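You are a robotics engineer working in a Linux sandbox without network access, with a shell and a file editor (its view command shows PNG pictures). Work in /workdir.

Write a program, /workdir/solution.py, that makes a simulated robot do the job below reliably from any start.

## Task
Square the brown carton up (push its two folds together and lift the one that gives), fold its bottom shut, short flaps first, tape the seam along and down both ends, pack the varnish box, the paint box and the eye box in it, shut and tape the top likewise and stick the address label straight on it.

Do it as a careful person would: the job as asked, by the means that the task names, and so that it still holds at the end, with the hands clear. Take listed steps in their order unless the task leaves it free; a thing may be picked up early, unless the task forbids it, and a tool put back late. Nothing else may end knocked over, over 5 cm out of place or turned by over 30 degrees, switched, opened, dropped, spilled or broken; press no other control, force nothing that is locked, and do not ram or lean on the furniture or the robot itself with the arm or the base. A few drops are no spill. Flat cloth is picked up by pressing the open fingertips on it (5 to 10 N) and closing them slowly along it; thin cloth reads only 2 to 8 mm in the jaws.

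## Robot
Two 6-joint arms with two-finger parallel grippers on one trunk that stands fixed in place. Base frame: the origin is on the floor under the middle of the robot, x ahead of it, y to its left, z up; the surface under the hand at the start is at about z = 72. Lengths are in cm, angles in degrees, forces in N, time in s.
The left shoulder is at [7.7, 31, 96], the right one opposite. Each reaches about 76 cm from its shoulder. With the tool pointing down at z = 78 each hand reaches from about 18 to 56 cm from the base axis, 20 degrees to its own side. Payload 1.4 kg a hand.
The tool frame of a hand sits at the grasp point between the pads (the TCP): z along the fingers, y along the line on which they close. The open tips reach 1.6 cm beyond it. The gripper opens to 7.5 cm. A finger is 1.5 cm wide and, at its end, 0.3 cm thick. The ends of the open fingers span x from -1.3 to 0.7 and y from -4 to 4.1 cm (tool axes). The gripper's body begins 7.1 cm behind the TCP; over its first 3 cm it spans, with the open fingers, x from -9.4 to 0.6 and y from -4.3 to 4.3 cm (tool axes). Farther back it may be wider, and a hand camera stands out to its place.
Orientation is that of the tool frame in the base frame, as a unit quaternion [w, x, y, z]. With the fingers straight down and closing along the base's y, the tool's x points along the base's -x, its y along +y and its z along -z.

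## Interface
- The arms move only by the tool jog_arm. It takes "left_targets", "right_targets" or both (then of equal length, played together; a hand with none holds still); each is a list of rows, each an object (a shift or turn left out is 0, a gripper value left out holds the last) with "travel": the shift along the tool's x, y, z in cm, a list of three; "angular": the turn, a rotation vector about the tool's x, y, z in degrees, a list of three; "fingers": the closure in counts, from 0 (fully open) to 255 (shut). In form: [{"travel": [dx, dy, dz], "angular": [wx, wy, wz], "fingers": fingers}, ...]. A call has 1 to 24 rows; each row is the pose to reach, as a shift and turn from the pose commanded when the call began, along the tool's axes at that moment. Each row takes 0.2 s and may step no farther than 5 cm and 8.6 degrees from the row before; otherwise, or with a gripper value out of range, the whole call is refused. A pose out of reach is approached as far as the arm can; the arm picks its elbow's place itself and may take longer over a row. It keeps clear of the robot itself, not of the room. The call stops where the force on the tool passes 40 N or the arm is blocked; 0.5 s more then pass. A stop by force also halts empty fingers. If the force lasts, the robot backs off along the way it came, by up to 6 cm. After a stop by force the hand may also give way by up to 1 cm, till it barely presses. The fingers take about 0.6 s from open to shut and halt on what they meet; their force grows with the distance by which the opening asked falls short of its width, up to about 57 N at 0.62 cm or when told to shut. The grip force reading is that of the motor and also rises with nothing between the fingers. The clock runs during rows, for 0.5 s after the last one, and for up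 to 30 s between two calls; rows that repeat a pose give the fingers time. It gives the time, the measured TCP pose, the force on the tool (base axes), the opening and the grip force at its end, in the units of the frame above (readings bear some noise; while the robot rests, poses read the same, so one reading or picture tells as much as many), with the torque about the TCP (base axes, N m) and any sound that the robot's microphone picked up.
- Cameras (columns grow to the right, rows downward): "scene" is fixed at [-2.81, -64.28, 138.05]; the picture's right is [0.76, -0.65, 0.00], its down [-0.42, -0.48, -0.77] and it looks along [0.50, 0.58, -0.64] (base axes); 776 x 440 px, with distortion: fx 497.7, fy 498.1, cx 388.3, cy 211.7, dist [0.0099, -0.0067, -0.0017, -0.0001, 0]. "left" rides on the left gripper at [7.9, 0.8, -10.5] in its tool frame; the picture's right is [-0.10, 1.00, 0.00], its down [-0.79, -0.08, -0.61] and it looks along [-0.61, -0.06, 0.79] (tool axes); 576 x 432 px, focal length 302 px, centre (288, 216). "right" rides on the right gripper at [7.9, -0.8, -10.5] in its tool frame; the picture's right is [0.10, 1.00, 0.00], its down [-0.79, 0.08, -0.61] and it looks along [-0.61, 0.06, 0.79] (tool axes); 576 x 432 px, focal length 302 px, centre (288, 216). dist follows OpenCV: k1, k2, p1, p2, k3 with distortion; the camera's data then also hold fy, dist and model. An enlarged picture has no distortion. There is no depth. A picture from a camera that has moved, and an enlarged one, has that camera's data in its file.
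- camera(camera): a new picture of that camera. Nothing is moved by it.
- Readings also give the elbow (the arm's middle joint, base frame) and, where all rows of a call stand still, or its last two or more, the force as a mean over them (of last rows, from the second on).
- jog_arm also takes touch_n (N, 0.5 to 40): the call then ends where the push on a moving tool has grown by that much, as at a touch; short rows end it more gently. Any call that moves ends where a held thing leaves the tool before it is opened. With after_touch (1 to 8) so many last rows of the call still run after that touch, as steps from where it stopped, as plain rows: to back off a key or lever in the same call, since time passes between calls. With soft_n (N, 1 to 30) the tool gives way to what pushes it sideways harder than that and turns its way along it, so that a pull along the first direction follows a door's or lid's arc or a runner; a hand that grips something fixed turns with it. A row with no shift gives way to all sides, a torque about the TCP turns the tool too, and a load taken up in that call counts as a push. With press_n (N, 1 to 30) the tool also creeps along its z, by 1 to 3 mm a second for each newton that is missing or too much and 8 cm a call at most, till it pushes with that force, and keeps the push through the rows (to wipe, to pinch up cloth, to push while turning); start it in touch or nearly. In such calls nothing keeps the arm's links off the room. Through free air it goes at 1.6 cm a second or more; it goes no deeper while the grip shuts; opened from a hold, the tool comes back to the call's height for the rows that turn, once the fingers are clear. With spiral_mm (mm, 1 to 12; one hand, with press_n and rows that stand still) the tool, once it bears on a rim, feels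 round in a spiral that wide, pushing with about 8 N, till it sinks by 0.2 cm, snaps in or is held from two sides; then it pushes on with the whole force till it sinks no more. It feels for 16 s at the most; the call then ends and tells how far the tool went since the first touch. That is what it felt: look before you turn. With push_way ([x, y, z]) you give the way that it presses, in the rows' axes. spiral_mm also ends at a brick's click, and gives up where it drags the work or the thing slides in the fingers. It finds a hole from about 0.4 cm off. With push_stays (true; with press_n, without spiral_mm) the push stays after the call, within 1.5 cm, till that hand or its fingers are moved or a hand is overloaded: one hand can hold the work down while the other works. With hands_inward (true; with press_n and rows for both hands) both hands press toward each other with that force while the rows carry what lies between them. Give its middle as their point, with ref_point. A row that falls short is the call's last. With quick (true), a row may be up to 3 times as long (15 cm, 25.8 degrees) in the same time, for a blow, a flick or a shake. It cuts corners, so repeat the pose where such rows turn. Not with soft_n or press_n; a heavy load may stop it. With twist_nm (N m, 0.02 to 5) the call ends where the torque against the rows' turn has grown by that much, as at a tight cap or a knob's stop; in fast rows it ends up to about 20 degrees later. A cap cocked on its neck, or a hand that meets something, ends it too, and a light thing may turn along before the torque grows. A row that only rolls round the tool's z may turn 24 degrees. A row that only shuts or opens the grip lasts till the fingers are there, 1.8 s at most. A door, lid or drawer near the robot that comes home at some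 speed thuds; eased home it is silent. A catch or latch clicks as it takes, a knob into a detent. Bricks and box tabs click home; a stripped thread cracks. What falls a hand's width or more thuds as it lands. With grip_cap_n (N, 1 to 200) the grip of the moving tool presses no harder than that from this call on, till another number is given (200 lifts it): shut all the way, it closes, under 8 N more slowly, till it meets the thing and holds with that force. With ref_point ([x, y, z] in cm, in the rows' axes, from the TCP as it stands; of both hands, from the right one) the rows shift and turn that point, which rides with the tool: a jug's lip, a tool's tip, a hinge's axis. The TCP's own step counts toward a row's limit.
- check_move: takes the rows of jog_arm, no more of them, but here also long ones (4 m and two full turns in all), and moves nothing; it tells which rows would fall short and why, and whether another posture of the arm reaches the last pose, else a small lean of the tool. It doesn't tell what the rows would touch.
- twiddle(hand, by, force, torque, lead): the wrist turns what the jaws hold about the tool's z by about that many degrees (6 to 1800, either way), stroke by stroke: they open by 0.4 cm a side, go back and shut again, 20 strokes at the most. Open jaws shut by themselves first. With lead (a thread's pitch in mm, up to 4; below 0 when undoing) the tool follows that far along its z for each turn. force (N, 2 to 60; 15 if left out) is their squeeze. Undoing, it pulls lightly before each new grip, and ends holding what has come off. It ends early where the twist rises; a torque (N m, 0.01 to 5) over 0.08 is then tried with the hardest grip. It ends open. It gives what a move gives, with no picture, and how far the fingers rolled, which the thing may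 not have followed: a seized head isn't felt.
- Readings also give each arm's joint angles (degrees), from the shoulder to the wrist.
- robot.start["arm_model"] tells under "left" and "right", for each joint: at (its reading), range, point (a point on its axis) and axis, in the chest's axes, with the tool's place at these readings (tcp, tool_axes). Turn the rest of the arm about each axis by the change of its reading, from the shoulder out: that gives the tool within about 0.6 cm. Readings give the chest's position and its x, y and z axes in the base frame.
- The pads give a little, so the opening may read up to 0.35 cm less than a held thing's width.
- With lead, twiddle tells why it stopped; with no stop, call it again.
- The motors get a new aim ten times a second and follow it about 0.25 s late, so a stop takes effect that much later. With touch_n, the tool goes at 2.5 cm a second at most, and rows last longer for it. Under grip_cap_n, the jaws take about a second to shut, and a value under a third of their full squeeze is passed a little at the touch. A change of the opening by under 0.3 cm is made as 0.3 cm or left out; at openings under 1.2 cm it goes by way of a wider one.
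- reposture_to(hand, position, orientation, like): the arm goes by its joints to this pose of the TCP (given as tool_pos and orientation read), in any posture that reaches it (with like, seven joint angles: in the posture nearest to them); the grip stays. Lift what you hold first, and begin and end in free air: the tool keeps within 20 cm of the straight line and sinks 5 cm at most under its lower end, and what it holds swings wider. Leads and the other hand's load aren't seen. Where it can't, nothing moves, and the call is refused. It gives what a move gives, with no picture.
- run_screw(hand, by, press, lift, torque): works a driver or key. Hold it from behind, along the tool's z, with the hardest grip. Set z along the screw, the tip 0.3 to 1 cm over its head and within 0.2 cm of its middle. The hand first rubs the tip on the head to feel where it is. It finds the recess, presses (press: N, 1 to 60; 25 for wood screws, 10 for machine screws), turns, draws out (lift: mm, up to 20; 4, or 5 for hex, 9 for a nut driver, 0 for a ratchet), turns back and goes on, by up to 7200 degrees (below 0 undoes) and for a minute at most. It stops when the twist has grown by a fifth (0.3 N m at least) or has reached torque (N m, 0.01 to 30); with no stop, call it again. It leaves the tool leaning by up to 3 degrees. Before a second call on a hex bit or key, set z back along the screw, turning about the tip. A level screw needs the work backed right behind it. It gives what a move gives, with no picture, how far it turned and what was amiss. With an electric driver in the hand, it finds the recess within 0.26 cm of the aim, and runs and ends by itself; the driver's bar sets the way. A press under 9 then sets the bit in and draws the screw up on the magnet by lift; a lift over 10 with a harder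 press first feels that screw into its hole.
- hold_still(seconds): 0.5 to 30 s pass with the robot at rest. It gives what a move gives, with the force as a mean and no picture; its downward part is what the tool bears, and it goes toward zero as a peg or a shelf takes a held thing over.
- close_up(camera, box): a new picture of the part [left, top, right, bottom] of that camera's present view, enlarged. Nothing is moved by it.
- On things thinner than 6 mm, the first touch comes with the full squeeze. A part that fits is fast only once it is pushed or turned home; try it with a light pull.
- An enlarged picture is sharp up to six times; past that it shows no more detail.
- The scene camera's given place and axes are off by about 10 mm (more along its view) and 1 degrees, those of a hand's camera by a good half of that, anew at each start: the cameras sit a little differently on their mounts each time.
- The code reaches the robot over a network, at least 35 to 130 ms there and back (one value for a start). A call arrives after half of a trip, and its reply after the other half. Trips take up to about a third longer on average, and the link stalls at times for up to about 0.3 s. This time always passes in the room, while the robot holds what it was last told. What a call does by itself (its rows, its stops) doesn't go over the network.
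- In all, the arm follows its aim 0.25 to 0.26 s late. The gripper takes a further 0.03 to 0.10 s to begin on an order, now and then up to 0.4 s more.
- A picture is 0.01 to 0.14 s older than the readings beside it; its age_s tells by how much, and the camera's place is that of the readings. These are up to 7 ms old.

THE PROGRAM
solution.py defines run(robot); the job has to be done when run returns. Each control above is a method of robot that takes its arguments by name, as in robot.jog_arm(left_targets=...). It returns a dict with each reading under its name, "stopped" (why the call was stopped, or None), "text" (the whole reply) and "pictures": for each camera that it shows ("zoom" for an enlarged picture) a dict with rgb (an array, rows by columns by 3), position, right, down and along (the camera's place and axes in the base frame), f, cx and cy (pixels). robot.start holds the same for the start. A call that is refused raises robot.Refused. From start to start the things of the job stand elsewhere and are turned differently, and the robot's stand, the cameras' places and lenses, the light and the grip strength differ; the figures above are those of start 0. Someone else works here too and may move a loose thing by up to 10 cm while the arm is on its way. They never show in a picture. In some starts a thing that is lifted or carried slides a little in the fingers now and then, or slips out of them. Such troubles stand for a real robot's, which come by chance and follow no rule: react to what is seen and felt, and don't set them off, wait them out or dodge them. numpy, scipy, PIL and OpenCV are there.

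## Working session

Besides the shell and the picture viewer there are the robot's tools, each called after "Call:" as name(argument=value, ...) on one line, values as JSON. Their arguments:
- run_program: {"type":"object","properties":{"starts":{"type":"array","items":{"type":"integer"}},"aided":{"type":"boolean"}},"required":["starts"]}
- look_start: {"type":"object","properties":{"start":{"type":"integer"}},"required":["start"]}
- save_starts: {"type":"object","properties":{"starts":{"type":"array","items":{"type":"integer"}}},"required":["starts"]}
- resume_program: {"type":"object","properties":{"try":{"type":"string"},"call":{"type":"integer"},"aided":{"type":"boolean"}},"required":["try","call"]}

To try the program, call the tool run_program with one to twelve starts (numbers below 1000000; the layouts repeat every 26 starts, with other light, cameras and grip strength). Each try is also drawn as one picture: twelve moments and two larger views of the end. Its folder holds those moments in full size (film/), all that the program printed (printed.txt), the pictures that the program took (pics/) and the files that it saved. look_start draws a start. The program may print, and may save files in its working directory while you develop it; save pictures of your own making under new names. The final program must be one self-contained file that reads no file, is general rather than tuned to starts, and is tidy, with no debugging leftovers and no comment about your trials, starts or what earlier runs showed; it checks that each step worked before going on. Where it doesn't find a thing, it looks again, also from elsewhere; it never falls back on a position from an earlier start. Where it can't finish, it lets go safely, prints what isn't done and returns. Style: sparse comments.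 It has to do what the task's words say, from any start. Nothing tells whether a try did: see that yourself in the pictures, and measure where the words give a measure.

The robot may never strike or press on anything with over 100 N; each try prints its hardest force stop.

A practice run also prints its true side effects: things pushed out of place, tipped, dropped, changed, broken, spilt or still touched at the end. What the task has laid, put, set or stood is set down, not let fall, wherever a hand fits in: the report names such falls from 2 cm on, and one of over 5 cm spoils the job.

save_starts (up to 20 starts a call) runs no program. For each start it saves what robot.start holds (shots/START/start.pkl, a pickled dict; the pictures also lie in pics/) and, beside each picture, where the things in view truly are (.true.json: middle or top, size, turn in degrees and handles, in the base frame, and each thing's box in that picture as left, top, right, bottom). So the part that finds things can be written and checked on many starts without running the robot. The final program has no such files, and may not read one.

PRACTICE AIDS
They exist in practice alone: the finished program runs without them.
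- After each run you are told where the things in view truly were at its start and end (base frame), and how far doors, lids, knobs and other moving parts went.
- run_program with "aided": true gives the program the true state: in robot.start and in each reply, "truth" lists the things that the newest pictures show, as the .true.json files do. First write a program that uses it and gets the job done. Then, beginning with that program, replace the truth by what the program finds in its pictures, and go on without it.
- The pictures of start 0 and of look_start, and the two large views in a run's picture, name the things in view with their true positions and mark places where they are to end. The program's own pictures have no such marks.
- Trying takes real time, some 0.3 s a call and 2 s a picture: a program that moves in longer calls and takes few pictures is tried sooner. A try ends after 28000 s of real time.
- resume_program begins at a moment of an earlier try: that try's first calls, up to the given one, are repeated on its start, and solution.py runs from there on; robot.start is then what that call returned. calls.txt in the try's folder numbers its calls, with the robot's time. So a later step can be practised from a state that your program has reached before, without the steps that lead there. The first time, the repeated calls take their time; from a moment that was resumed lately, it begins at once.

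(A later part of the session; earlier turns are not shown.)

```bash
cd /workdir && cat src/f_world.py src/g_move.py
```

```text
# --------------------------------------------------------------- the world

# Joint angles from which a hand's camera looks over the table with the arm well above it.
SURVEY = [(55, -50, 150, 44, 114, 81), (20, -45, 125, 45, 76, 99), (-1, 30, 70, 70, 36, 89), (-12, 42, 45, 79, 45, 94), (17, 33, 47, 73, 111, -83),
          (20, 9, 80, 76, 91, -87), (36, 1, 142, -13, 129, -65), (-18, -6, 136, 12, 31, -58), (-33, -11, 140, 30, 38, -55), (10, -15, 110, 60, 90, 10),
          (-25, -10, 105, 65, 90, -10)]
REST = vec(-35, -25, 110, 70, 90, 0)
UNSEEN = [block(pose(vec(60, 0, 76)), (100, 200, 14)), block(pose(vec(80, 0, 86)), (60, 200, 28)), block(pose(vec(80, 0, 80)), (72, 200, 20))]
GAZE = pose(vec(7.9, 0, -10.5), rot(Y, -17))


class World(Rig):
    """The robot with what it knows of the table."""

    def __init__(self, robot):
        super().__init__(robot)
        self.things, self.carton, self.sealed = things(), None, False
        self.gun, self.feeder, self.flat = (self.things[n] for n in ('tape gun', 'label feeder', 'flat carton'))
        self.boxes = [self.things[n] for n in BOXES]
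        self.overhead = vec(*robot.start['pictures']['scene']['position'])

    def shot(self, camera):
        return View(camera, self.call('camera', camera=camera)['pictures'][camera], self.arms)

    def picture(self, camera, screened=True):
        view = self.shot(camera).place(self.mounts, [t.outline for t in (self.carton, self.feeder) if screened and t and t.at is not None])
        view.grey = self.greys[camera]
        return view

    def clutter(self, *but):
        """Everything on the table except the opened carton, and what lies on the next table."""
        return [b for t in self.things.values() if t.at is not None and t not in but for b in t.blocks()] + [block(flat(50, self.side + 44, 0), (100, 60, 10))]

    def obstacles(self, *but):
        return self.clutter(*but) + (self.carton.blocks() if self.carton else [])

    def ruled_out(self, thing):
        return self.obstacles(thing) + [block(pose(vec(self.edge - 50, 0, TABLE)), (98, 300, 60))]

    def park(self, hand):
        self.travel(hand, forward(hand, REST), self.obstacles())

    def bring(self, goals, gaps):
        """The hands to their poses, in an order in which neither is in the other's way."""
        room = {h: clearance(h, inverse(h, T)[0], gaps[h], self.other(h)) for h, T in goals.items()}
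        order = sorted(goals, key=room.get, reverse=True)
        if room[order[0]] < 2:
            self.park(OTHER[order[0]])
        for h in order:
            self.travel(h, goals[h], self.obstacles(), gaps[h])

    def survey(self):
        """Calibrate the arms by the cameras and find the things of the job."""
        views = []
        self.travel('left', forward('left', REST), UNSEEN)
        for h in ('right', 'left'):
            for q in SURVEY:
                self.travel(h, forward(h, vec(*q)), UNSEEN)
                views.append(self.shot(h))
            self.travel(h, forward(h, REST), UNSEEN)
        views.append(self.shot('scene'))
        own = {c: [v for v in views if v.camera == c] for c in (*HANDS, 'scene')}
        self.mounts = dict({h: (own[h][0].mount, pose()) for h in HANDS}, scene=(None, pose()))
        points = calibrate([v.place(self.mounts) for v in views], self.mounts)
        self.greys = {c: table_grey([v.place(self.mounts) for v in own[c]]) for c in own}
        for v in views:
            v.grey = self.greys[v.camera]
        self.edge, self.side = table_edges(views)
        high = points[(np.abs(points - vec(72, -15, 90.5)) < (28, 45, 9.5)).all(1)]
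        for name, thing in self.things.items():
            spot = np.median(high, 0) if name == 'leaflet' and len(high) > 5 else None
            if not thing.find(views, self.ruled_out(thing), 0.6, spot):
                self.search(thing, 0.6)
        level = levelling(np.array([t.at[:3, 3] for n, t in self.things.items() if n != 'leaflet']))
        ERRORS.update({h: (level @ base, zero) for h, (base, zero) in ERRORS.items()})
        self.mounts['scene'] = None, inv(views[-1].reported) @ level @ views[-1].pose
        for thing in self.things.values():
            T = level @ thing.at
            thing.at = flat(*T[:2, 3], heading(T[:3, 0]))

    def gaze(self, hand, target, avoid, height=60, away=38, side=None):
        """A pose from which the hand's camera sees the target past the fingers."""
        way, rise, roll, far = grid(np.arange(0, 360, 20), np.arange(15, 90, 10), np.arange(0, 360, 30), (away, away + 5))
        out = rot(Z, way) @ rot(Y, -rise) @ X
        poses = pose(target + far[:, None] * out, axes(-out, -Z + 0 * out) @ rot(Z, roll)) @ inv(GAZE)
        q = inverse(hand, poses)[0]
        off = wrap(way - heading(SHOULDER[hand] - target)) / 30 if side is None else wrap(way - side) / 12
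        cost = ((rise - height) / 12) ** 2 + (off * cos(rise)) ** 2 + (q[:, 5] / 50) ** 2
        return poses[self.choose(hand, poses[:, None], cost + joint_steps(self.arms[hand].q, q) / 20, 7.5, avoid, margin=5)]

    def search(self, thing, lift=0.0):
        """Look for a thing from more and more places."""
        views, thing.at = [self.picture('scene')], None
        for x, y in ((42, 14), (42, -48), (42, -16), (50, 28), (52, -2), (30, 22), (30, -5), (52, -58)):
            hand = HANDS[y < -10]
            self.park(OTHER[hand])
            self.travel(hand, self.gaze(hand, vec(x, y, TABLE), self.obstacles() + UNSEEN[:1], 70), self.obstacles())
            views.append(self.picture(hand))
            if thing.find_any_way_up(views, self.ruled_out(thing), lift):
                return
        raise Halt(f'the {thing.name} is not to be found')

    def views_of(self, target):
        """Pictures of a place by all three cameras."""
        sight = lambda eye, radius: [rod_block(eye + unit(target - eye) * 6, target, radius)]
        avoid = self.obstacles() + sight(self.overhead, 4)
        right = self.gaze('right', target, avoid, 78)
        left = self.gaze('left', target, avoid + swept('right', [right], 7.5) + sight(apply(right, GAZE[:3, 3]), 5), 50)
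        self.bring(dict(left=left, right=right), dict(left=0, right=0))
        return [self.picture(c) for c in (*HANDS, 'scene')]

    def look(self, *flaps, rivals=()):
        """Measure the carton, with those of its flaps that may have moved. It may also stand as one of the rivals."""
        for reach in (1, 2, 3.5):
            if reach != 2:
                views = self.views_of(self.carton.middle[:3, 3] + 4 * Z)
            place = dict(x=1.5 * reach, y=1.5 * reach, yaw=5 * reach)
            guesses = [self.carton, *rivals]
            if self.carton == self.carton.closed:
                carton, like, area = self.carton.fitted(views, place)
                guesses = [replace(carton, near=45, far=45)] * bool(flaps and not self.sealed and np.sum(carton.tape_shown(views)[4:-4] > TAPED) < 5)
            if guesses:
                spreads = dict(place, **dict.fromkeys(flaps, 22), **dict(skew=6 * reach) if not self.carton.lower else {})
                carton, like, area = max((c.fitted(views, spreads) for c in guesses), key=lambda found: found[1] * found[2])
            if like > 0.5 and area > 150:
                moved = apart(carton.at, self.carton.at)[0]
                if moved < 2.5 * reach or reach > 3:
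                    self.carton = carton
                    return carton
                self.carton = replace(self.carton, x=carton.x, y=carton.y, yaw=carton.yaw) if carton.lying == self.carton.lying else carton
        raise Halt('the carton is not where it should be')

    def glance(self, views=None):
        """Make sure, with the cameras where they are, that the carton has not been moved. Gives its frame as they see it."""
        carton, like, area = self.carton.fitted(views or [self.picture(c) for c in (*HANDS, 'scene')], dict(x=2, y=2, yaw=4))
        if area < 150:
            return self.carton.at
        if like < 0.25 or norm(vec(*apart(self.carton.at, carton.at)) / (2, 8)) > 1:
            raise Halt('the carton has been moved')
        return carton.at


# ----------------------------------------------------------- moving things

END = vec(-0.3, 0, 1.6)
GENTLE = 0.4  # cm a row, where something hard may be met


def side_grips(tilt, way, place):
    """Grips across a thing's y, the camera toward its +x or -x and raised by the tilt."""
    return pose(place, axes(vec(way * sin(tilt), 0, -cos(tilt)), vec(way, 0, 0)))


def handle_grips(tilt, way, along):
    return side_grips(tilt, way, vec(along, -1.7, 2.5))


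def tip_grips(hand, pitch, lean, roll):
    """Orientations in which the edge of the closed fingertips lies flat on an end wall."""
    return rot(Y, pitch - 90) @ rot(X, -SIDE[hand] * lean) @ DOWN @ rot(Z, roll)


TURN = 82  # the hands' share of a quarter turn; the table does the rest


def turn_keys(hand, pitch=24):
    """A hand's poses at the ends of the quarter turns, for each first pitch."""
    return np.stack([tip_at(vec(0, y * SIDE[hand], z), tip_grips(hand, pitch + more, 41, 0), END)
                     for z, more in ((7.85, 0), (12.6, TURN), (11.6, 0), (6.3, TURN)) for y in (11, 14.5)], -3)


class Mover(World):
    def go(self, hand, T, gap=None, pace=1.0):
        """Travel, while the other hand is idle."""
        if clearance(hand, inverse(hand, T)[0], 7.5, self.other(hand), load=self.arms[hand].load) < 5:
            self.park(OTHER[hand])
        self.travel(hand, T, self.obstacles(), gap, pace)

    def still_there(self, hand, thing):
        """Check a thing's place from where the hand is. True if it lies about as expected."""
        expected, views = thing.at, [self.picture(hand), self.picture('scene')]
        if not thing.track(views) and not thing.find(views, self.ruled_out(thing)):
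            self.search(thing)
            return False
        d, a = apart(expected, thing.at)
        return d < 2 and a < 12

    def awkward(self, hand, thing, frames, grips, grip_cost=0.0, but=()):
        """For each of these frames of a thing, the cost of taking it there by the easiest grip."""
        q, cost = strain(hand, shifted((frames[:, None] @ grips)[:, :, None], vec(0, 0, (0, 7))))
        near = cost < OUT_OF_REACH
        if near.any():
            cost[near] += crowding(clearance(hand, q[near], thing.opening, self.obstacles(thing, *but)).min(1), 2.5)
        return (cost + grip_cost).min(1)

    def pick(self, hand, thing, grips, cost, onward):
        """Lift a thing by the best of the grips, each of which has poses to reach later on. Gives its number."""
        arm, opening = self.arms[hand], thing.opening
        for _ in range(5):
            poses = (thing.at @ grips)[:, None]
            paths = np.concatenate([shifted(poses @ pose(-5 * Z), 2.5 * Z), poses, shifted(poses, 6 * Z), onward], 1)
            i = self.choose(hand, paths, cost, opening, self.clutter(thing), self.carton.blocks() if self.carton else ())
            cost = cost + 2 * (np.abs(grips[:, 2, 2] - grips[i, 2, 2]) < 0.002)
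            arm.empty()
            self.go(hand, paths[i, 0], opening)
            if not self.still_there(hand, thing):
                continue
            T = thing.at @ grips[i]
            self.line({hand: shifted(T @ pose(-2 * Z), 2.3 * Z)})
            self.line({hand: T}, step=GENTLE, rest=1)
            if arm.tip[2] < apply(T, TIP)[2] + 1:
                self.grip(hand, 0, 6, grip_cap_n=thing.squeeze)
                if abs(arm.gap - thing.width) < 0.7:
                    arm.take(thing, grips[i])
                    thing.at, thing.taken_from, thing.home = None, thing.at, thing.at if thing.home is None else thing.home
                    self.line({hand: shifted(T, 6 * Z)}, step=1.2)
                    return i
                self.grip(hand, opening)
            self.line({hand: shifted(T, 6 * Z)})
        thing.at, thing.taken_from = None, thing.at
        raise Halt(f'the {thing.name} cannot be picked up')

    def release(self, hand, goal, rise=6.0):
        """Lower the held thing the last bit, let go and rise."""
        arm = self.arms[hand]
        thing, T = arm.held, goal @ arm.grip
        self.line({hand: T}, step=GENTLE)
        self.line({hand: T}, {hand: -(arm.weight + 2) * Z}, rest=2)
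        T = shifted(T, max(arm.at[2, 3] - T[2, 3] - 0.3, 0) * Z)
        thing.at = flat(*goal[:2, 3], heading(goal[:3, 0]), goal[2, 3])
        arm.empty()
        self.line({hand: T}, gaps={hand: thing.width + 1.4}, rest=2)
        self.line({hand: shifted(T, rise * Z)}, step=1.5)

    def put(self, hand, goal):
        self.go(hand, shifted(goal @ self.arms[hand].grip, 5 * Z), pace=0.7)
        self.release(hand, goal)

    def draw_out(self, hand, thing, grips, grip_cost):
        """Slide a thing that lies too far away, or too close to something, to where it can be taken."""
        moves = vec(*grid(np.arange(-10, 11, 2), np.arange(-10, 11, 2), [0]))
        for _ in range(2):
            ends = shifted(thing.at, moves)
            gaps = np.array([thing.gaps(shifted(thing.at, t * moves), self.obstacles(thing)) for t in (0, 0.3, 0.65, 1)])
            cost = self.awkward(hand, thing, ends, grips, grip_cost) + norm(moves) / 3 + 30 * np.maximum(np.minimum(gaps[0], 1.5) - gaps.min(0), 0)
            cost += (norm(moves) > 0) * (5 + 2 * thing.weight + 5 * np.maximum(self.edge + 5 - ends[:, 0, 3], 0))
            if not moves[cost.argmin()].any():
                return
            thing.home = thing.at if thing.home is None else thing.home
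            self.slide(thing, ends[cost.argmin()], {hand: thing.top}, 3.5 + thing.weight)

    def shift(self, hand, thing, grips, cost, goals, goal_cost):
        """Move a thing to the best of the goals."""
        self.draw_out(hand, thing, grips, cost)
        gaps = thing.gaps(goals, self.obstacles(thing))
        goal_cost = goal_cost + np.maximum(4.5 - gaps, 0) ** 2 + OUT_OF_REACH * (gaps < 1)
        i, j = grid(np.arange(len(grips)), np.argsort(goal_cost)[:500])
        onward = (goals[j] @ grips[i])[:, None]
        k = self.pick(hand, thing, grips[i], cost[i] + goal_cost[j], np.concatenate([shifted(onward, 5 * Z), onward], 1))
        self.put(hand, goals[j[k]])

    def lift_off(self, hand):
        """Raise the fingertips from the card. If they have caught in it, they are twisted free."""
        arm = self.arms[hand]
        spot, R = apply(arm.aim, END), arm.aim[:3, :3]
        for twist in (0, 30, -30, 55, -55):
            on = tip_at(spot, R @ rot(Z, twist), END)
            if inverse(hand, np.array([on, shifted(on, 5 * Z)]))[1].min() > 0:
                self.line({hand: on}, {hand: -3 * Z}, rest=2 * bool(twist))
                self.line({hand: shifted(on, 5 * Z)}, step=1.2, rest=2)
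                if arm.tip[2] > spot[2] + 3.2:
                    return
        raise Halt(f'the {hand} fingers are caught in the card')

    def slide(self, thing, goal, spots, press=4.0):
        """Slide a thing over the table under the fingertips. Each hand presses on one of its spots, the earlier the better."""
        frames, Rs, paths, avoid = np.array([thing.at, goal]), leanings(np.arange(0, 41, 10)), {}, self.obstacles(thing)
        for h, points in spots.items():
            i, j = grid(np.arange(len(Rs)), np.arange(len(points)))
            down = frames @ tip_at(points[j], Rs[i], END)[:, None]
            options = np.concatenate([shifted(down[:, :1], 5 * Z), down, shifted(down[:, 1:], 5 * Z)], 1)
            paths[h] = options[self.choose(h, options, norm(Rs[i, :, 2] - unit(vec(0.3, -0.3 * SIDE[h], -1))) * 5 + np.abs(Rs[i, 1, 0]) + j, 0, avoid)]
            self.arms[h].point, avoid = END, avoid + swept(h, paths[h][1:3])
        at = lambda k: {h: path[k] for h, path in paths.items()}
        self.bring(at(0), dict.fromkeys(paths, 0))
        self.line(at(1), dict.fromkeys(paths, -press * Z), step=GENTLE, rest=1)
        pull = {h: -press * Z + press / 2 * unit(apply(p[2], END) - apply(p[1], END) - 0.1 * Z) for h, p in paths.items()}
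        for _ in range(3):
            self.line(at(2), pull, step=1, rest=1)
            pull = {h: pull[h] + 2 * (apply(paths[h][2], END) - self.arms[h].tip) * (1, 1, 0) for h in paths}
        self.line(at(2), dict.fromkeys(paths, -2 * Z))
        self.line(at(3), step=1.5)
        thing.at = goal

    def box_places(self):
        goals = flat(*grid(np.arange(self.edge + 5, 60, 2), np.arange(-4, self.side + 7, 2), np.arange(0, 360, 30)))
        return goals, np.maximum(goals[:, 1, 3] + 4 - self.side, 0) / 4

    def shift_box(self, box, goals, goal_cost):
        tilt, way, along = grid(np.arange(-40, 31, 10), (-1, 1), np.linspace(-1, 1, 3) * (box.high[0] - 2))
        self.shift('left', box, side_grips(tilt, way, vec(along, 0, box.grip_height)), (tilt / 25) ** 2 + (along / 1.5) ** 2, goals, goal_cost)

    def clear(self, zone, *but):
        """Set the boxes that lie in the zone aside. Gives how many were moved."""
        for moved in range(6):
            blocking = [b for b in self.boxes if b.at is not None and b not in but and b.gaps(b.at[None], zone)[0] < 0]
            if not blocking:
                return moved
            box = max(blocking, key=lambda b: b.gaps(b.at[None], self.obstacles(b))[0])
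            goals, cost = self.box_places()
            d, a = apart(goals, box.at)
            self.shift_box(box, goals, cost + (d / 15) ** 2 + (a / 120) ** 2 + OUT_OF_REACH * (box.gaps(goals, zone) < 1.5))
        raise Halt('the boxes stay in the way')

    def shift_gun(self, goals, goal_cost):
        tilt, way, along = grid(np.arange(-30, 31, 10), (-1, 1), (-9, -7))
        usable = (way > 0) | (tilt < 5)
        self.shift('right', self.gun, handle_grips(tilt, way, along)[usable], ((tilt / 30) ** 2 + (along / 7) ** 2)[usable], goals, goal_cost)

    def ready_gun(self, zone=()):
        """Lay the gun out of the zone, where it can be taken with the grip for taping, if it does not lie so."""
        gun = self.gun
        strained = lambda frames, zone: self.awkward('right', gun, frames, handle_grips(vec(20, 25), 1, -7)) + 9 * np.maximum(2 - gun.gaps(frames, zone), 0)
        for turn in range(3):
            if strained(gun.at[None], () if turn else zone)[0] < 5:
                return
            goals = flat(*grid(np.arange(self.edge + 12, 56, 2), np.arange(-62, -43, 2), np.arange(0, 91, 6)))
            d, a = apart(goals, gun.at)
            stretch = norm((apply(goals, vec(-7, -1.7, 0)) - SHOULDER['right'])[:, :2])
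            self.shift_gun(goals, (d / 12) ** 2 + (a / 40) ** 2 + (np.maximum(stretch - 42, 0) / 2) ** 2 + 4 * strained(goals, zone))

    def station(self, x, y, yaw, cost, depth, keys, load=()):
        """The cheapest of these places where the carton, so deep, has room and the hands reach the key poses."""
        frames, fixed = flat(x, y, yaw), self.clutter(self.flat, *self.boxes)
        gaps = Thing('space', (-depth / 2, -11, 0), (depth / 2, 11, 8)).gaps(frames, fixed)
        cost = cost + np.maximum(5.5 - gaps, 0) ** 2 + OUT_OF_REACH * (gaps < 1)
        i = best_path({h: frames[:, None] @ poses for h, poses in keys.items()}, cost, 0, fixed, load=load, margin=1.5)[0]
        return dict(x=x[i], y=y[i], yaw=yaw[i])

    def carry(self, goal, bias=0.0):
        """Move the carton between two fingertips. Between lying and standing, its near side is turned up. A bias skews it to the left."""
        start = self.carton
        turn = TURN * (start.lying != goal.lying)
        t = np.linspace(0, 1, 2 + int(max(turn / 2.5, abs(goal.yaw - start.yaw) / 3, norm(vec(goal.x - start.x, goal.y - start.y)) / 1.5)))
        outline = apply(inv(start.middle), start.outline)
        tilts = spin(Y, turn * t - 90 * start.lying)
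        heights = 1.15 + turn / 60 - apply(tilts[:, None], outline)[..., 2].min(1)
        frames = flat(*np.linspace((start.x, start.y, start.yaw), (goal.x, goal.y, goal.yaw), len(t)).T, TABLE + heights) @ tilts
        frames = np.concatenate([[start.middle], frames, [pose(goal.middle[:3, 3] - 0.2 * Z, frames[-1, :3, :3])]])
        balance = (start.lower - start.near) / 90 if turn else 1.8
        points = {h: apply(inv(start.middle) @ start.hinge(h), vec(-0.4, -bias, balance - 4.7)) for h in HANDS}
        grips = {}
        for h in HANDS:
            pitch, lean, roll = grid(np.arange(0, 120, 2), np.arange(29 if min(start.left, start.right) < 45 else 17, 56, 6), (0, 180))
            local = tip_at(points[h], start.middle[:3, :3].T @ start.at[:3, :3] @ tip_grips(h, pitch, lean, roll), END)[:, None]
            keys = frames[np.linspace(0, len(frames) - 1, 6).astype(int)]
            paths = np.concatenate([keys @ local, keys[[0, -1]] @ shifted(local, 3.5 * SIDE[h] * Y)], 1)
            self.arms[h].point = END
            grips[h] = local[self.choose(h, paths, ((lean - 41) / 6) ** 2, 0, self.clutter(), margin=1.5), 0]
        at = lambda M, out=0.0: {h: M @ shifted(grips[h], out * SIDE[h] * Y) for h in HANDS}
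        squeeze = lambda M, lift: {h: 7 * M[:3, :3] @ unit(points[OTHER[h]] - points[h]) + lift * Z for h in HANDS}
        self.bring(at(frames[0], 3.5), dict(left=0, right=0))
        self.glance()
        self.line(at(frames[0]), step=1)
        self.line(at(frames[0]), squeeze(frames[0], 0), rest=1)
        if self.follow({h: [(at(M)[h], squeeze(M, 0.6)[h]) for M in frames[1:-1]] for h in HANDS}):
            self.line(at(frames[-1]), squeeze(frames[-1], -0.8), step=0.8, rest=2)
        self.line(at(frames[-1]), rest=1)
        self.line(at(frames[-1], 3.5), step=1.2)
        self.carton = goal
```

```bash
cd /workdir && cat src/h_fold.py src/i_tape.py
```

```text
# ---------------------------------------------------- squaring and folding

# Each hand meets its fold with the corner of one fingertip, at the height that makes the right fold give.
FOLD_GAPS = dict(left=0.2, right=1.25)
FOLD_POINTS = {h: vec(0, -SIDE[h] * (FOLD_GAPS[h] / 2 + 0.3), 1.6) for h in HANDS}
FOLD_LEANS = {h: rot(X, lean) @ rot(Y, -3) @ DOWN for h, lean in dict(left=-26, right=29).items()}
FLANK = np.array([(0.6, 0.7, -3.4), (0.6, -0.7, -3.4), (-4.6, 0.7, -3.4), (-4.6, -0.7, -3.4)]) - END
HEEL, POINT = vec(-9.4, 0, -6.9), vec(-1.25, 0, 1.6)
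PALM = (HEEL + POINT) / 2


def at_fold(hand, y, z):
    return tip_at(vec(-1, y, z), FOLD_LEANS[hand], FOLD_POINTS[hand])


def flanks(H, Rs):
    """The most and the least that the closed fingers' sides lean inward from a hinge frame's z."""
    local = FLANK @ np.swapaxes(H[:3, :3].T @ Rs, 1, 2)
    slopes = angle(local[..., 0], local[..., 2])
    return slopes.max(1), slopes.min(1)


def on_flap(H, R, flank, a, lift=0.0):
    """The pose in which the fingers bear on a flap that is folded by a."""
    f = np.maximum(flank, a)
    back = np.interp(a, (0, 90, 110), (2.0, 2.3, 2.7))
    return tip_at(apply(H, FLAP * vec(sin(a), 0, cos(a)) - back * vec(sin(f), 0, cos(f)) + (0.4 + lift) * vec(-cos(f), 0, sin(f))), R, END)


OPENING_KEYS = dict(left=np.array([at_fold('left', *p) for p in ((20, 0.4), (17, 0.4), (20, 7))] + [*shifted(turn_keys('left')[:2], 6 * Y)]),
                    right=np.array([at_fold('right', *p) for p in ((-20.5, 7), (-20.5, 1), (-3, 15.5), (8, 11))] + [*shifted(turn_keys('right')[:2], 6 * Y)]))


class Folder(Mover):
    def folding_place(self):
        out, y, yaw, pitch = grid(np.arange(6.0), np.arange(-24.0, -1), np.arange(-12.0, 19, 3), (12, 18, 24))
        cost = (out / 2) ** 2 + ((y + 14) / 4) ** 2 + ((yaw - 3) / 8) ** 2 + ((pitch - 24) / 6) ** 2
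        return self.station(max(39.5, self.edge + 8.5) + out, y, yaw, cost, 26, {h: turn_keys(h, pitch) for h in HANDS})

    def opening_place(self, *but):
        """A score and the frame of the nearest place where the flat carton can be opened by both hands."""
        now, fixed = self.flat.at, self.clutter(self.flat, *self.boxes, *but)
        dx, dy, turn = grid(np.arange(-12, 7, 1.5), np.arange(-14, 21, 2), np.arange(-32, 33, 4))
        frames = shifted(now @ spin(Z, turn), vec(dx, dy, 0))
        effort = norm(vec(dx, dy, turn / 3))
        gaps = self.flat.gaps(frames, fixed)
        cost = effort / 5 + (effort > 0) * (4 + OUT_OF_REACH * (gaps < 0.3)) + 4 * np.maximum(1.5 - gaps, 0) ** 2 + np.maximum(self.edge + 8 - frames[:, 0, 3], 0) ** 2
        i, score = best_path({h: frames[:, None] @ OPENING_KEYS[h] for h in HANDS}, cost, 1, fixed, margin=1.5)
        return score, frames[i]

    def look_at_flat(self):
        views = self.views_of(self.flat.at[:3, 3])
        if not self.flat.track(views) and not self.flat.find(views, self.ruled_out(self.flat)):
            self.search(self.flat)

    def open_flat(self, force):
        """Push the two folds together, lift the right one and take it over until the creases have yielded. True if it gave."""
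        K, arms = self.flat.at, self.arms
        across = K[:3, 1]
        at = lambda left, right: dict(left=K @ at_fold('left', *left), right=K @ at_fold('right', *right))
        here = lambda: [apply(inv(K), arms[h].tip)[1:] for h in HANDS]
        squeeze = lambda f, down: dict(left=-f * across - (3 + f / 4) * Z, right=f * across - down * Z)
        for h in HANDS:
            arms[h].point = FOLD_POINTS[h]
        self.bring(at((20, 7), (-20.5, 7)), FOLD_GAPS)
        if not self.flat.track([self.picture(c) for c in (*HANDS, 'scene')]) or apart(self.flat.at, K)[0] > 1.3:
            raise Halt('the flat carton has been moved')
        self.flat.at = K
        self.line(at((20, 2), (-20.5, 3)))
        self.line(at((20, -0.5), (-20.5, 0.1)), step=GENTLE, rest=1)
        left, right = here()
        self.line(at((16.5, left[1] - 0.6), (-16.5, right[1] - 0.5)), step=1, rest=1)
        left, right = here()
        self.line(at(left, right), squeeze(12, 2), rest=1)
        self.line(at(left, right + (0, 3)), squeeze(14, 0), step=0.7, rest=1)
        for f in range(16, force + 1, 2):
            self.line(at(left, right + (0, 3)), squeeze(f, 0), rest=1)
        left, crease = here()[0], vec(here()[1][0] + 15 * cos(17), right[1] - 0.5)
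        radius = lambda a: 15 * vec(-cos(a), sin(a))
        for a, f in ((24, 14), (35, 10), (50, 8), (65, 6), (80, 5)):
            self.line(at(left, crease + radius(a)), squeeze(f, f * a / 70), step=1.5)
            if norm(here()[1] - crease - radius(a)) > 2.2:
                self.line({h: arm.at for h, arm in arms.items()})
                self.line({h: shifted(arm.aim, 4 * SIDE[h] * across + 3 * Z) for h, arm in arms.items()})
                return False
        crease = here()[1] - radius(87)
        push = lambda a: dict(right=K[:3, 1:3] @ (0.2 * radius(a + 90) - 0.7 * radius(a)) if a < 115 else -9 * Z)
        self.line({'right': at(left, crease + radius(87))['right']}, push(87))
        self.line({'left': at(left + (2.5, 6), crease)['left']})
        x, y, _ = apply(K, vec(0, left[0] - 12.3, 0))
        self.carton, self.flat.at = Carton(x, y, heading(K[:3, 0]), lying=True), None
        self.park('left')
        for a in (100, 112, 124, 137):
            self.line({'right': at(left, crease + radius(a))['right']}, push(a), step=1.2)
        for a, out in ((115, 1.02), (98, 1.3)):
            self.line({'right': at(left, crease + out * radius(a))['right']}, step=1.5)
        self.carton = replace(self.carton, skew=-9)
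        return True

    def square_up(self):
        self.fold_place = self.folding_place()
        for force in () if self.carton else (20, 24, 28):
            for _ in range(5):
                self.look_at_flat()
                (score, goal), (without_gun, other) = self.opening_place(), self.opening_place(self.gun)
                if score > without_gun + 8:
                    self.ready_gun([block(other, (26, 40, 20)), *swept('right', other @ OPENING_KEYS['right'][:2], 1.3)])
                    goal = self.opening_place()[1]
                zone = [block(blend(self.flat.at, goal, t) @ pose(vec(0, 3 * t, 0)), (26, 37 + 7 * t, 20)) for t in (0.3, 0.65, 1)]
                zone += [block(flat(**self.fold_place), (30, 32, 20)), *swept('left', [*goal @ OPENING_KEYS['left'], *flat(**self.fold_place) @ turn_keys('left')])]
                if self.clear(zone):
                    continue
                if max(apart(goal, self.flat.at)) < 0.5:
                    break
                self.slide(self.flat, goal, {h: vec((0, -4), 11 * SIDE[h], 1) for h in HANDS[::-1]})
            if self.open_flat(force):
                break
        if not self.carton:
            raise Halt('the folds do not give')
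        self.look()

    def stand_square(self):
        """Turn the carton bottom up, and leave it square enough for its flaps to fold."""
        place = self.fold_place
        for _ in range(6):
            c = self.carton
            if not c.lying and abs(c.skew) < 3.5 and apart(c.at, flat(**place))[0] < 4:
                return
            self.carry(Carton(**place), 0.7 if c.lying else 1.5 * (c.skew < 3))
            self.look(rivals=[c] * c.lying)
        if self.carton.lying or abs(self.carton.skew) > 6:
            raise Halt('the carton does not stand square')

    def plan_fold(self, hand, name, end, avoid=(), slope=52, at_first=()):
        """The hand's track for folding a flap, and the lean of its flank. Some blocks are in the way only at first."""
        Rs = leanings(np.arange(0, 65, 8))
        i, aside = grid(np.arange(len(Rs)), (3, 5, 7) if at_first else (0,))
        H = self.carton.hinge(name) @ pose(aside[:, None] * Y)
        flank, back = (slopes[i] for slopes in flanks(H[0], Rs))
        paths = np.stack([on_flap(H, Rs[i], flank, a, lift) for a, lift in ((0, 3), (0, 0), (end / 1.8, 0), (end / 1.3, 0), (end, 0), (end / 2, 3.5))], 1)
        cost = ((flank - slope) / 10) ** 2 + (np.maximum(-55 - back, 0) / 5) ** 2 + (aside / 5) ** 2
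        if at_first:
            near = np.flatnonzero((cost < 8) & (inverse(hand, paths)[1].min(1) > 0))
            cost += OUT_OF_REACH
            cost[near] += 2 * np.maximum(1 - clearance(hand, inverse(hand, paths[near, 1:3])[0], 0, at_first).min(1), 0) ** 2 - OUT_OF_REACH
        k = self.choose(hand, paths, cost, 0, [*self.clutter(), *avoid, *self.carton.flap_blocks(name)], self.carton.blocks(()), 1.5)
        return lambda a, lift=0.0: on_flap(H[k], Rs[i[k]], flank[k], a, lift), flank[k]

    def plan_backing(self, hand, name, avoid):
        """Poses before and at the top of a wall, where a fingertip keeps the carton from sliding."""
        H, Rs = self.carton.hinge(name), leanings(np.arange(0, 73, 8))
        paths = np.stack([tip_at(apply(H, vec(-d, 0, -1.0 if getattr(self.carton, name) < 20 else -1.8)), Rs, END) for d in (3.5, 0.4)], 1)
        cost = (np.maximum(flanks(H, Rs)[0] + 12, 0) / 5) ** 2
        return paths[self.choose(hand, paths, cost, 0, self.clutter() + avoid, self.carton.blocks(), 1.5)]

    def push_flap(self, hand, name, track, flank, end, slack=1.0):
        """Take a flap round with as much force as it needs. Gives the angle reached."""
        arm, holder, Q = self.arms[hand], self.arms[OTHER[hand]], self.carton.hinge(name)[:3, :3]
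        angles = np.arange(0, 125)
        tips = apply(np.array([track(a) for a in angles]), END)
        now, force, most, bearing = norm(tips - arm.tip).argmin(), 4.5, 9, holder.force * Z
        for _ in range(20):
            goal = min(now + 15, end)
            lean = np.clip(goal - 5, flank, 92)
            push = force * Q @ vec(cos(lean), 0, -sin(lean))
            back = bearing - Q[:, 0] * max(push @ Q[:, 0] - slack, 0)
            self.line({hand: track(goal), holder.hand: holder.aim}, {hand: push, holder.hand: back}, step=1, rest=1)
            now = norm(tips - arm.tip).argmin()
            if now > end - 6 or (force >= most and goal - now >= 6):
                break
            force = np.clip(force + 0.12 * (goal - now - 3), 3.5, most)
        return now

    def let_up(self, tracks, reached):
        for a, lift in ((0.9, 0.5), (0.7, 1), (0.45, 3.5)):
            self.line({h: track(a * reached, lift) for h, track in tracks.items()}, step=1.2)

    def fold(self, hand, name, end):
        """Fold a flap while the other hand backs the opposite wall."""
        holder, avoid = OTHER[hand], []
        for _ in range(3):
            track, flank = self.plan_fold(hand, name, end, avoid)
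            sweep = swept(hand, [track(a) for a in (0, 45, end)])
            backing = self.plan_backing(holder, OTHER[name], sweep)
            if clearance(holder, inverse(holder, backing)[0], 0, sweep).min() > 1:
                break
            avoid = swept(holder, backing)
        start = max(getattr(self.carton, name) - 10, 0)
        self.left.point = self.right.point = END
        self.bring({hand: track(start, 3), holder: backing[0]}, dict(left=0, right=0))
        self.line({hand: track(start), holder: backing[1]}, step=1)
        reached = self.push_flap(hand, name, track, flank, end)
        self.let_up({hand: track, holder: lambda *_: backing[1]}, reached)
        self.line({holder: backing[0]})
        self.carton = replace(self.carton, **{name: 0.53 * reached})

    def palm(self):
        """The right hand's poses away from, above and on both short flaps, which its fingertip and its heel hold down."""
        lean, way = grid(np.arange(-10, 11, 5), (-10, -5, 0))
        along = unit(POINT - HEEL)
        Rs = rot(Z, way) @ rot(Y, lean) @ rot(Z, 180) @ np.stack([-Y, -along, np.cross(Y, along)])
        paths = np.stack([self.carton.rim @ tip_at(vec(x, y, z), Rs, PALM) for x, y, z in ((1.8, -5, 11), (2.2, 0, 4.5), (3.6, 0, 0))], 1)
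        return paths[self.choose('right', paths, (lean / 4) ** 2 + (way / 4) ** 2, 0, self.clutter())]

    def trap_short_flaps(self):
        """Hold the short flaps down, bring the near flap over their edges, and fold it on once the right hand has left."""
        away, above, down = self.palm()
        self.carton = replace(start := self.carton, left=95, right=95)
        track, flank = self.plan_fold('left', 'near', 90, swept('right', [away]), 60, swept('right', [above, down]))
        self.carton, self.left.point, self.right.point = start, END, PALM
        self.bring(dict(left=track(0, 3), right=away), dict(left=0, right=0))
        self.line({'right': above}, step=1.5)
        self.line({'right': down}, {'right': -10 * Z}, step=0.7, rest=2)
        self.line({'left': track(0)}, step=1)
        reached = self.push_flap('left', 'near', track, flank, 56, 1.5)
        self.line({'left': track(reached), 'right': down}, {'left': -3 * Z, 'right': -7 * Z})
        self.line({'right': above}, step=1.2)
        self.line({'right': away})
        if reached > 34:
            reached = self.push_flap('left', 'near', track, 80, 90, 99)
        self.let_up({'left': track}, reached)
        self.carton = replace(start, left=85, right=85, near=0.53 * reached)

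    def shut(self, place):
        """Fold the short flaps, then the long ones over them, so far that they stay."""
        for turn in range(12):
            c = self.look(*HINGES)
            if norm(vec(*apart(c.at, flat(**place))) / (4, 10)) > 1:
                self.carry(replace(c, **place))
            elif c.far < 25 and min(c.left, c.right) < 47:
                name = 'right' if c.right < 47 else 'left'
                self.fold(name, name, 110)
            elif c.far < 25 and (c.near < 29 or min(c.left, c.right) < 78):
                self.trap_short_flaps()
            elif sin(c.near) + sin(c.far) < (1.28 if turn < 7 else 1.2):
                self.fold(*('right', 'far') if c.far < c.near else ('left', 'near'), 90)
            else:
                return
        raise Halt('the flaps do not stay folded')


# ------------------------------------------------------------------ taping

ROLLER = vec(14.1, -5, 2.9)
LEG = 6.0  # how far down an end wall the roller goes
STEADYING = 11  # N; a fingertip that presses much harder digs into the card


def upright(y, z, slope):
    """The gun in the frame of the carton's rim: its roller's middle at (y, z), its handle rising ahead at the slope."""
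    return tip_at(vec(0, y, z), axes(-X, vec(0, -cos(slope), -sin(slope))), ROLLER)


STROKE = np.array([upright(*p) for p in ((-14.5, 1, 95), (-14.5, -LEG, 95), (-2, 1.5, 95), (3, 1.5, 77), (7, 1.5, 62), (9.2, 1.5, 60), (12.8, 1.2, 44),
                                         (12.2, -LEG, 44), (12.4, -LEG, 64), (17, 3, 64))])
USUAL_GRIP = handle_grips(25, 1, -7)


class Taper(Folder):
    def stroke_grips(self):
        tilt, along = grid(np.arange(15, 31, 2.5), np.arange(-9, -5.9))
        return handle_grips(tilt, 1, along), ((tilt - 24) / 8) ** 2 + ((along + 6.5) / 2) ** 2

    def sense_grip(self):
        """See along the seam how the gun has turned and slid in the fingers."""
        arm, gun = self.right, self.gun
        self.go('left', self.gaze('left', apply(arm.at @ inv(arm.grip), (7, -2, 2.9)), self.obstacles() + self.other('left'), 25, 36, self.carton.yaw + 90), 7.5)
        arm.load = []
        frames = lambda P: arm.at @ pose(vec(P[:, 0], 0, P[:, 1]), rot(Y, P[:, 2])) @ inv(arm.grip)
        views = [self.picture(c) for c in ('left', 'scene')]
        found = gun.match(views, frames, (0, 0, 0), (0.6, 0.6, 5), 0.4)
        arm.take(gun, inv(gun.at) @ arm.at if found else arm.grip)
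        arm.point, gun.at = apply(inv(arm.grip), ROLLER), None
        self.glance(views)

    def hold_shut(self):
        """Press both long flaps down with the left fingers, which close along the flaps' arcs so as not to drag the carton."""
        arm, rim = self.left, self.carton.rim
        lean, way, roll = grid(np.arange(20, 61, 5), np.arange(-10, 11, 10), (90, 270))
        Rs = rot(Z, way) @ rot(X, -lean) @ DOWN @ rot(Z, roll)
        paths = np.stack([rim @ tip_at(vec(0, 6.5, z), Rs) for z in (9, 4.5, 0.4)], 1)
        i = self.choose('left', paths, ((lean - 45) / 10) ** 2 + (way / 8) ** 2, 7.5, self.clutter(), self.carton.blocks(()))
        arm.point = TIP
        self.go('left', paths[i, 0], 7.5)
        c = self.carton.fitted([self.picture(k) for k in ('left', 'scene')], dict(x=0.5, y=0.5, yaw=2, near=5, far=5))[0]
        at = lambda z: {'left': c.rim @ tip_at(vec(np.interp(z, (3, 5.5), (0, 3.5 * (sin(c.near) - sin(c.far)))), 6.5, z), Rs[i])}
        height = lambda: apply(inv(rim), arm.tip)[2]
        self.line(at(6.5), step=0.8, rest=1)
        for z in np.arange(6, 0.4, -0.5):
            self.line(at(z), gaps={'left': np.interp(height(), (3.4, 4.5, 5.8), (3.2, 4.7, 7.5))}, grip_cap_n=200)
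            if arm.gap < 3.5:
                break
        self.line(at(0.4), {'left': -8 * Z}, step=0.6)
        self.line(at(0.4), {'left': -15 * Z}, rest=1)
        seen = c.closed.fitted([self.picture(k) for k in ('left', 'scene')], dict(x=1.5, y=1.5, yaw=4))[0]
        if not -0.6 < height() < 0.9 or norm(vec(*apart(seen.at, c.at)) / (1.8, 7)) > 1:
            self.line(at(0.4))
            self.line(at(9), step=1.2)
            raise Halt('a long flap has stayed up')
        self.carton = seen

    def plan_steadying(self):
        """Poses above and on the far flap, beside the tape's lane."""
        Rs = leanings(np.arange(16, 73, 8), 20, 30)
        i, y = grid(np.arange(len(Rs)), (-5, -2, 1, 4, 7))
        paths = np.stack([tip_at(apply(self.carton.rim, vec(5.6, y, z)), Rs[i], END) for z in (5.3, 0.3)], 1)
        heel = (FLANK @ np.swapaxes(Rs, 1, 2))[..., 2].min(1)
        cost = (3 * np.maximum(1 - heel, 0)) ** 2 + 2 * Rs[:, 2, 2] + 2 + (9 * np.maximum(np.abs(Rs[:, 2, 1]) - 0.55, 0)) ** 2
        arm, stroke = self.right, self.carton.rim @ STROKE[2:] @ self.right.grip
        avoid = swept('right', stroke, arm.gap, arm.load) + [(T, half, radius + 4) for T, half, radius in swept('right', stroke[3:], arm.gap)]
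        return paths[self.choose('left', paths, cost[i] + (y / 6) ** 2, 0, self.clutter() + avoid, self.carton.blocks(), 1.5)]

    def stroke(self):
        """Roll the tape up the right end, along the seam and down the left end, and cut it there."""
        arm, rim = self.right, self.carton.rim
        Q, trim = rim[:3, :3], np.zeros(3)

        def roll(y, z, slope, along=0.0, up=0.0, free=(1, 1, 1), step=0.6, rest=0):
            if not self.line({'right': shifted(rim @ upright(y, z, slope) @ arm.grip, Q @ trim)}, {'right': Q @ vec(0, along, up)}, step, 4, rest):
                raise Halt('the tape gun was stopped')
            miss = vec(0, y, z) - apply(inv(rim), arm.tip)
            trim[:] = np.clip(trim + 0.7 * vec(*free) * miss, -4, 4)
            G['mem'].setdefault('roll', []).append((y, z, *miss, *trim))
            return miss

        on_wall, on_top = (1, 0, 1), (1, 1, 0)
        above, down = self.plan_steadying()
        roll(-14.5, -LEG, 95, step=1.5)
        roll(-13.2, -LEG, 95, rest=1)
        roll(-12.2, -LEG, 95, 5.5, free=on_wall, rest=1)
        for z in (-LEG, -3.3, -0.8):
            roll(-12.2, z, 95, 5.5, 0.5, on_wall)
        roll(-12.2, 0, 95, 1, free=X)
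        for z in (2.4, 3.2, 4):
            roll(-11.8, z, 95, 0.5, free=on_wall)
            if roll(-9.6, z, 95, 0.5, free=on_wall)[1] < 0.3:
                break
        for y in (-9.2, -7, -4.5, -2):
            if max(roll(y, 1.5, 95, 0.8, -8, on_top)[1:]) > 1.9:
                raise Halt('the roller does not run along the top')
        self.line({'left': shifted(self.left.aim, Q @ vec(0, 2, 3))}, step=1.2)
        self.left.point = END
        self.travel('left', above, self.obstacles(), 0)
        self.line({'left': down}, {'left': -STEADYING * Z}, step=GENTLE)
        for y, slope in ((0.5, 86), (3, 77), (5.2, 68), (7, 62), (8.3, 60), (9.2, 60)):
            roll(y, 1.5, slope, 0.8, -8, on_top)
        roll(9.2, 1.5, 60, 0, -1, on_top)
        for depth in (-1.2, -2.3, -3.2):
            roll(10.5, 2, 44)
            for out in (0, 1.2, 2.4, 3.6):
                roll(12.8 + out, 1.2, 44)
                if roll(12.6 + out, depth, 44, free=on_top, rest=1)[2] > -1.3:
                    break
            else:
                raise Halt('the roller does not get over the end')
            before = trim.copy()
            self.line({'left': down}, {'left': Q @ vec(0, 3, -STEADYING)})
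            if all(roll(12.2 + out, z, 44, -push, -0.5 * (z < depth), on_wall)[1] < 3 for z, push in ((depth, 2.5), (depth, 5.5), (-3.7, 5.5), (-LEG, 5.5))):
                break
            trim[:] = before
            self.line({'left': down}, {'left': -STEADYING * Z})
        else:
            raise Halt('the roller does not stay on the end')
        roll(12.4 + out, -LEG + 0.5, 64, -4, free=on_wall)
        self.line({'left': down}, {'left': -STEADYING * Z})
        roll(16 + out, -LEG + 1, 64)
        roll(17 + out, 3, 64, step=1.5)
        self.lift_off('left')

    def lay_tape(self):
        self.ready_gun()
        grips, cost = self.stroke_grips()
        self.park('left')
        self.pick('right', self.gun, grips, cost, self.carton.rim @ STROKE @ grips[:, None])
        self.travel('right', self.carton.rim @ STROKE[0] @ self.right.grip, self.obstacles(), pace=0.6)
        self.sense_grip()
        self.hold_shut()
        self.stroke()
        self.park('left')
        self.put('right', self.gun.taken_from)

    def bare_spots(self):
        """The spots along the seam and down both ends that show no tape."""
        views = []
        for h in HANDS:
            self.park(OTHER[h])
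            self.go(h, self.gaze(h, apply(self.carton.rim, 8 * SIDE[h] * Y), self.obstacles(), 45, 28, self.carton.yaw + 90 * SIDE[h]), 7.5)
            views.append(self.picture(h))
        return LANE[self.carton.tape_shown(views) < TAPED]

    def move_to(self, place, zone=()):
        """Bring the carton to one of its places, and clear the way for that."""
        if norm(vec(*apart(self.carton.at, flat(**place))) / (3, 7)) > 1:
            self.clear([block(blend(self.carton.at, flat(**place), t), (20, 34, 20)) for t in (0, 0.5, 1)] + list(zone))
            self.carry(replace(self.carton, **place))
            self.look(*HINGES)

    def tape(self):
        rim = inv(self.carton.at) @ self.carton.rim
        keys, load = rim @ STROKE @ USUAL_GRIP, carried(GUN_RODS, USUAL_GRIP)
        x, y, yaw = grid(np.arange(max(38.0, self.edge + 10), 51), np.arange(-24.0, -9), np.arange(35.0, 51, 2))
        off_seam = apply(inv(flat(x, y, yaw)), SHOULDER['left'])[:, 0]
        cost = ((x - 46) / 3) ** 2 + ((y + 19) / 4) ** 2 + ((yaw - 43) / 6) ** 2 + np.maximum(3.5 - off_seam, 0) ** 2
        place = self.station(x, y, yaw, cost, 16, dict(right=keys), load)
        print('  tape place', *place.values())
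        self.move_to(place, swept('right', flat(**place) @ keys, 2, load))
        self.lay_tape()

    def seal(self):
        """Shut and tape the upper flaps, again if any of the seam shows bare."""
        self.sealed = False
        for turn in range(4):
            if self.carton != self.carton.closed:
                self.shut(self.fold_place)
            else:
                self.move_to(self.fold_place)
                if len(self.bare_spots()) == 0:
                    break
            if turn < 3:
                self.tape()
                self.look(*HINGES)
        else:
            if self.carton != self.carton.closed:
                raise Halt('the tape does not hold the flaps')
            print('The tape may not cover the whole seam.')
        self.sealed = True

    def return_gun(self):
        home = self.gun.home
        for _ in range(3):
            if home is None or norm(vec(*apart(self.gun.at, home)) / (2.5, 12)) < 1:
                return
            dx, dy, turn = grid((-1, 0, 1), (-1, 0, 1), (-6, 0, 6))
            self.shift_gun(home @ flat(dx, dy, turn, 0), norm(vec(dx, dy, turn / 6)))
            self.still_there('right', self.gun)
        raise Halt('the tape gun is not back in its place')
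```

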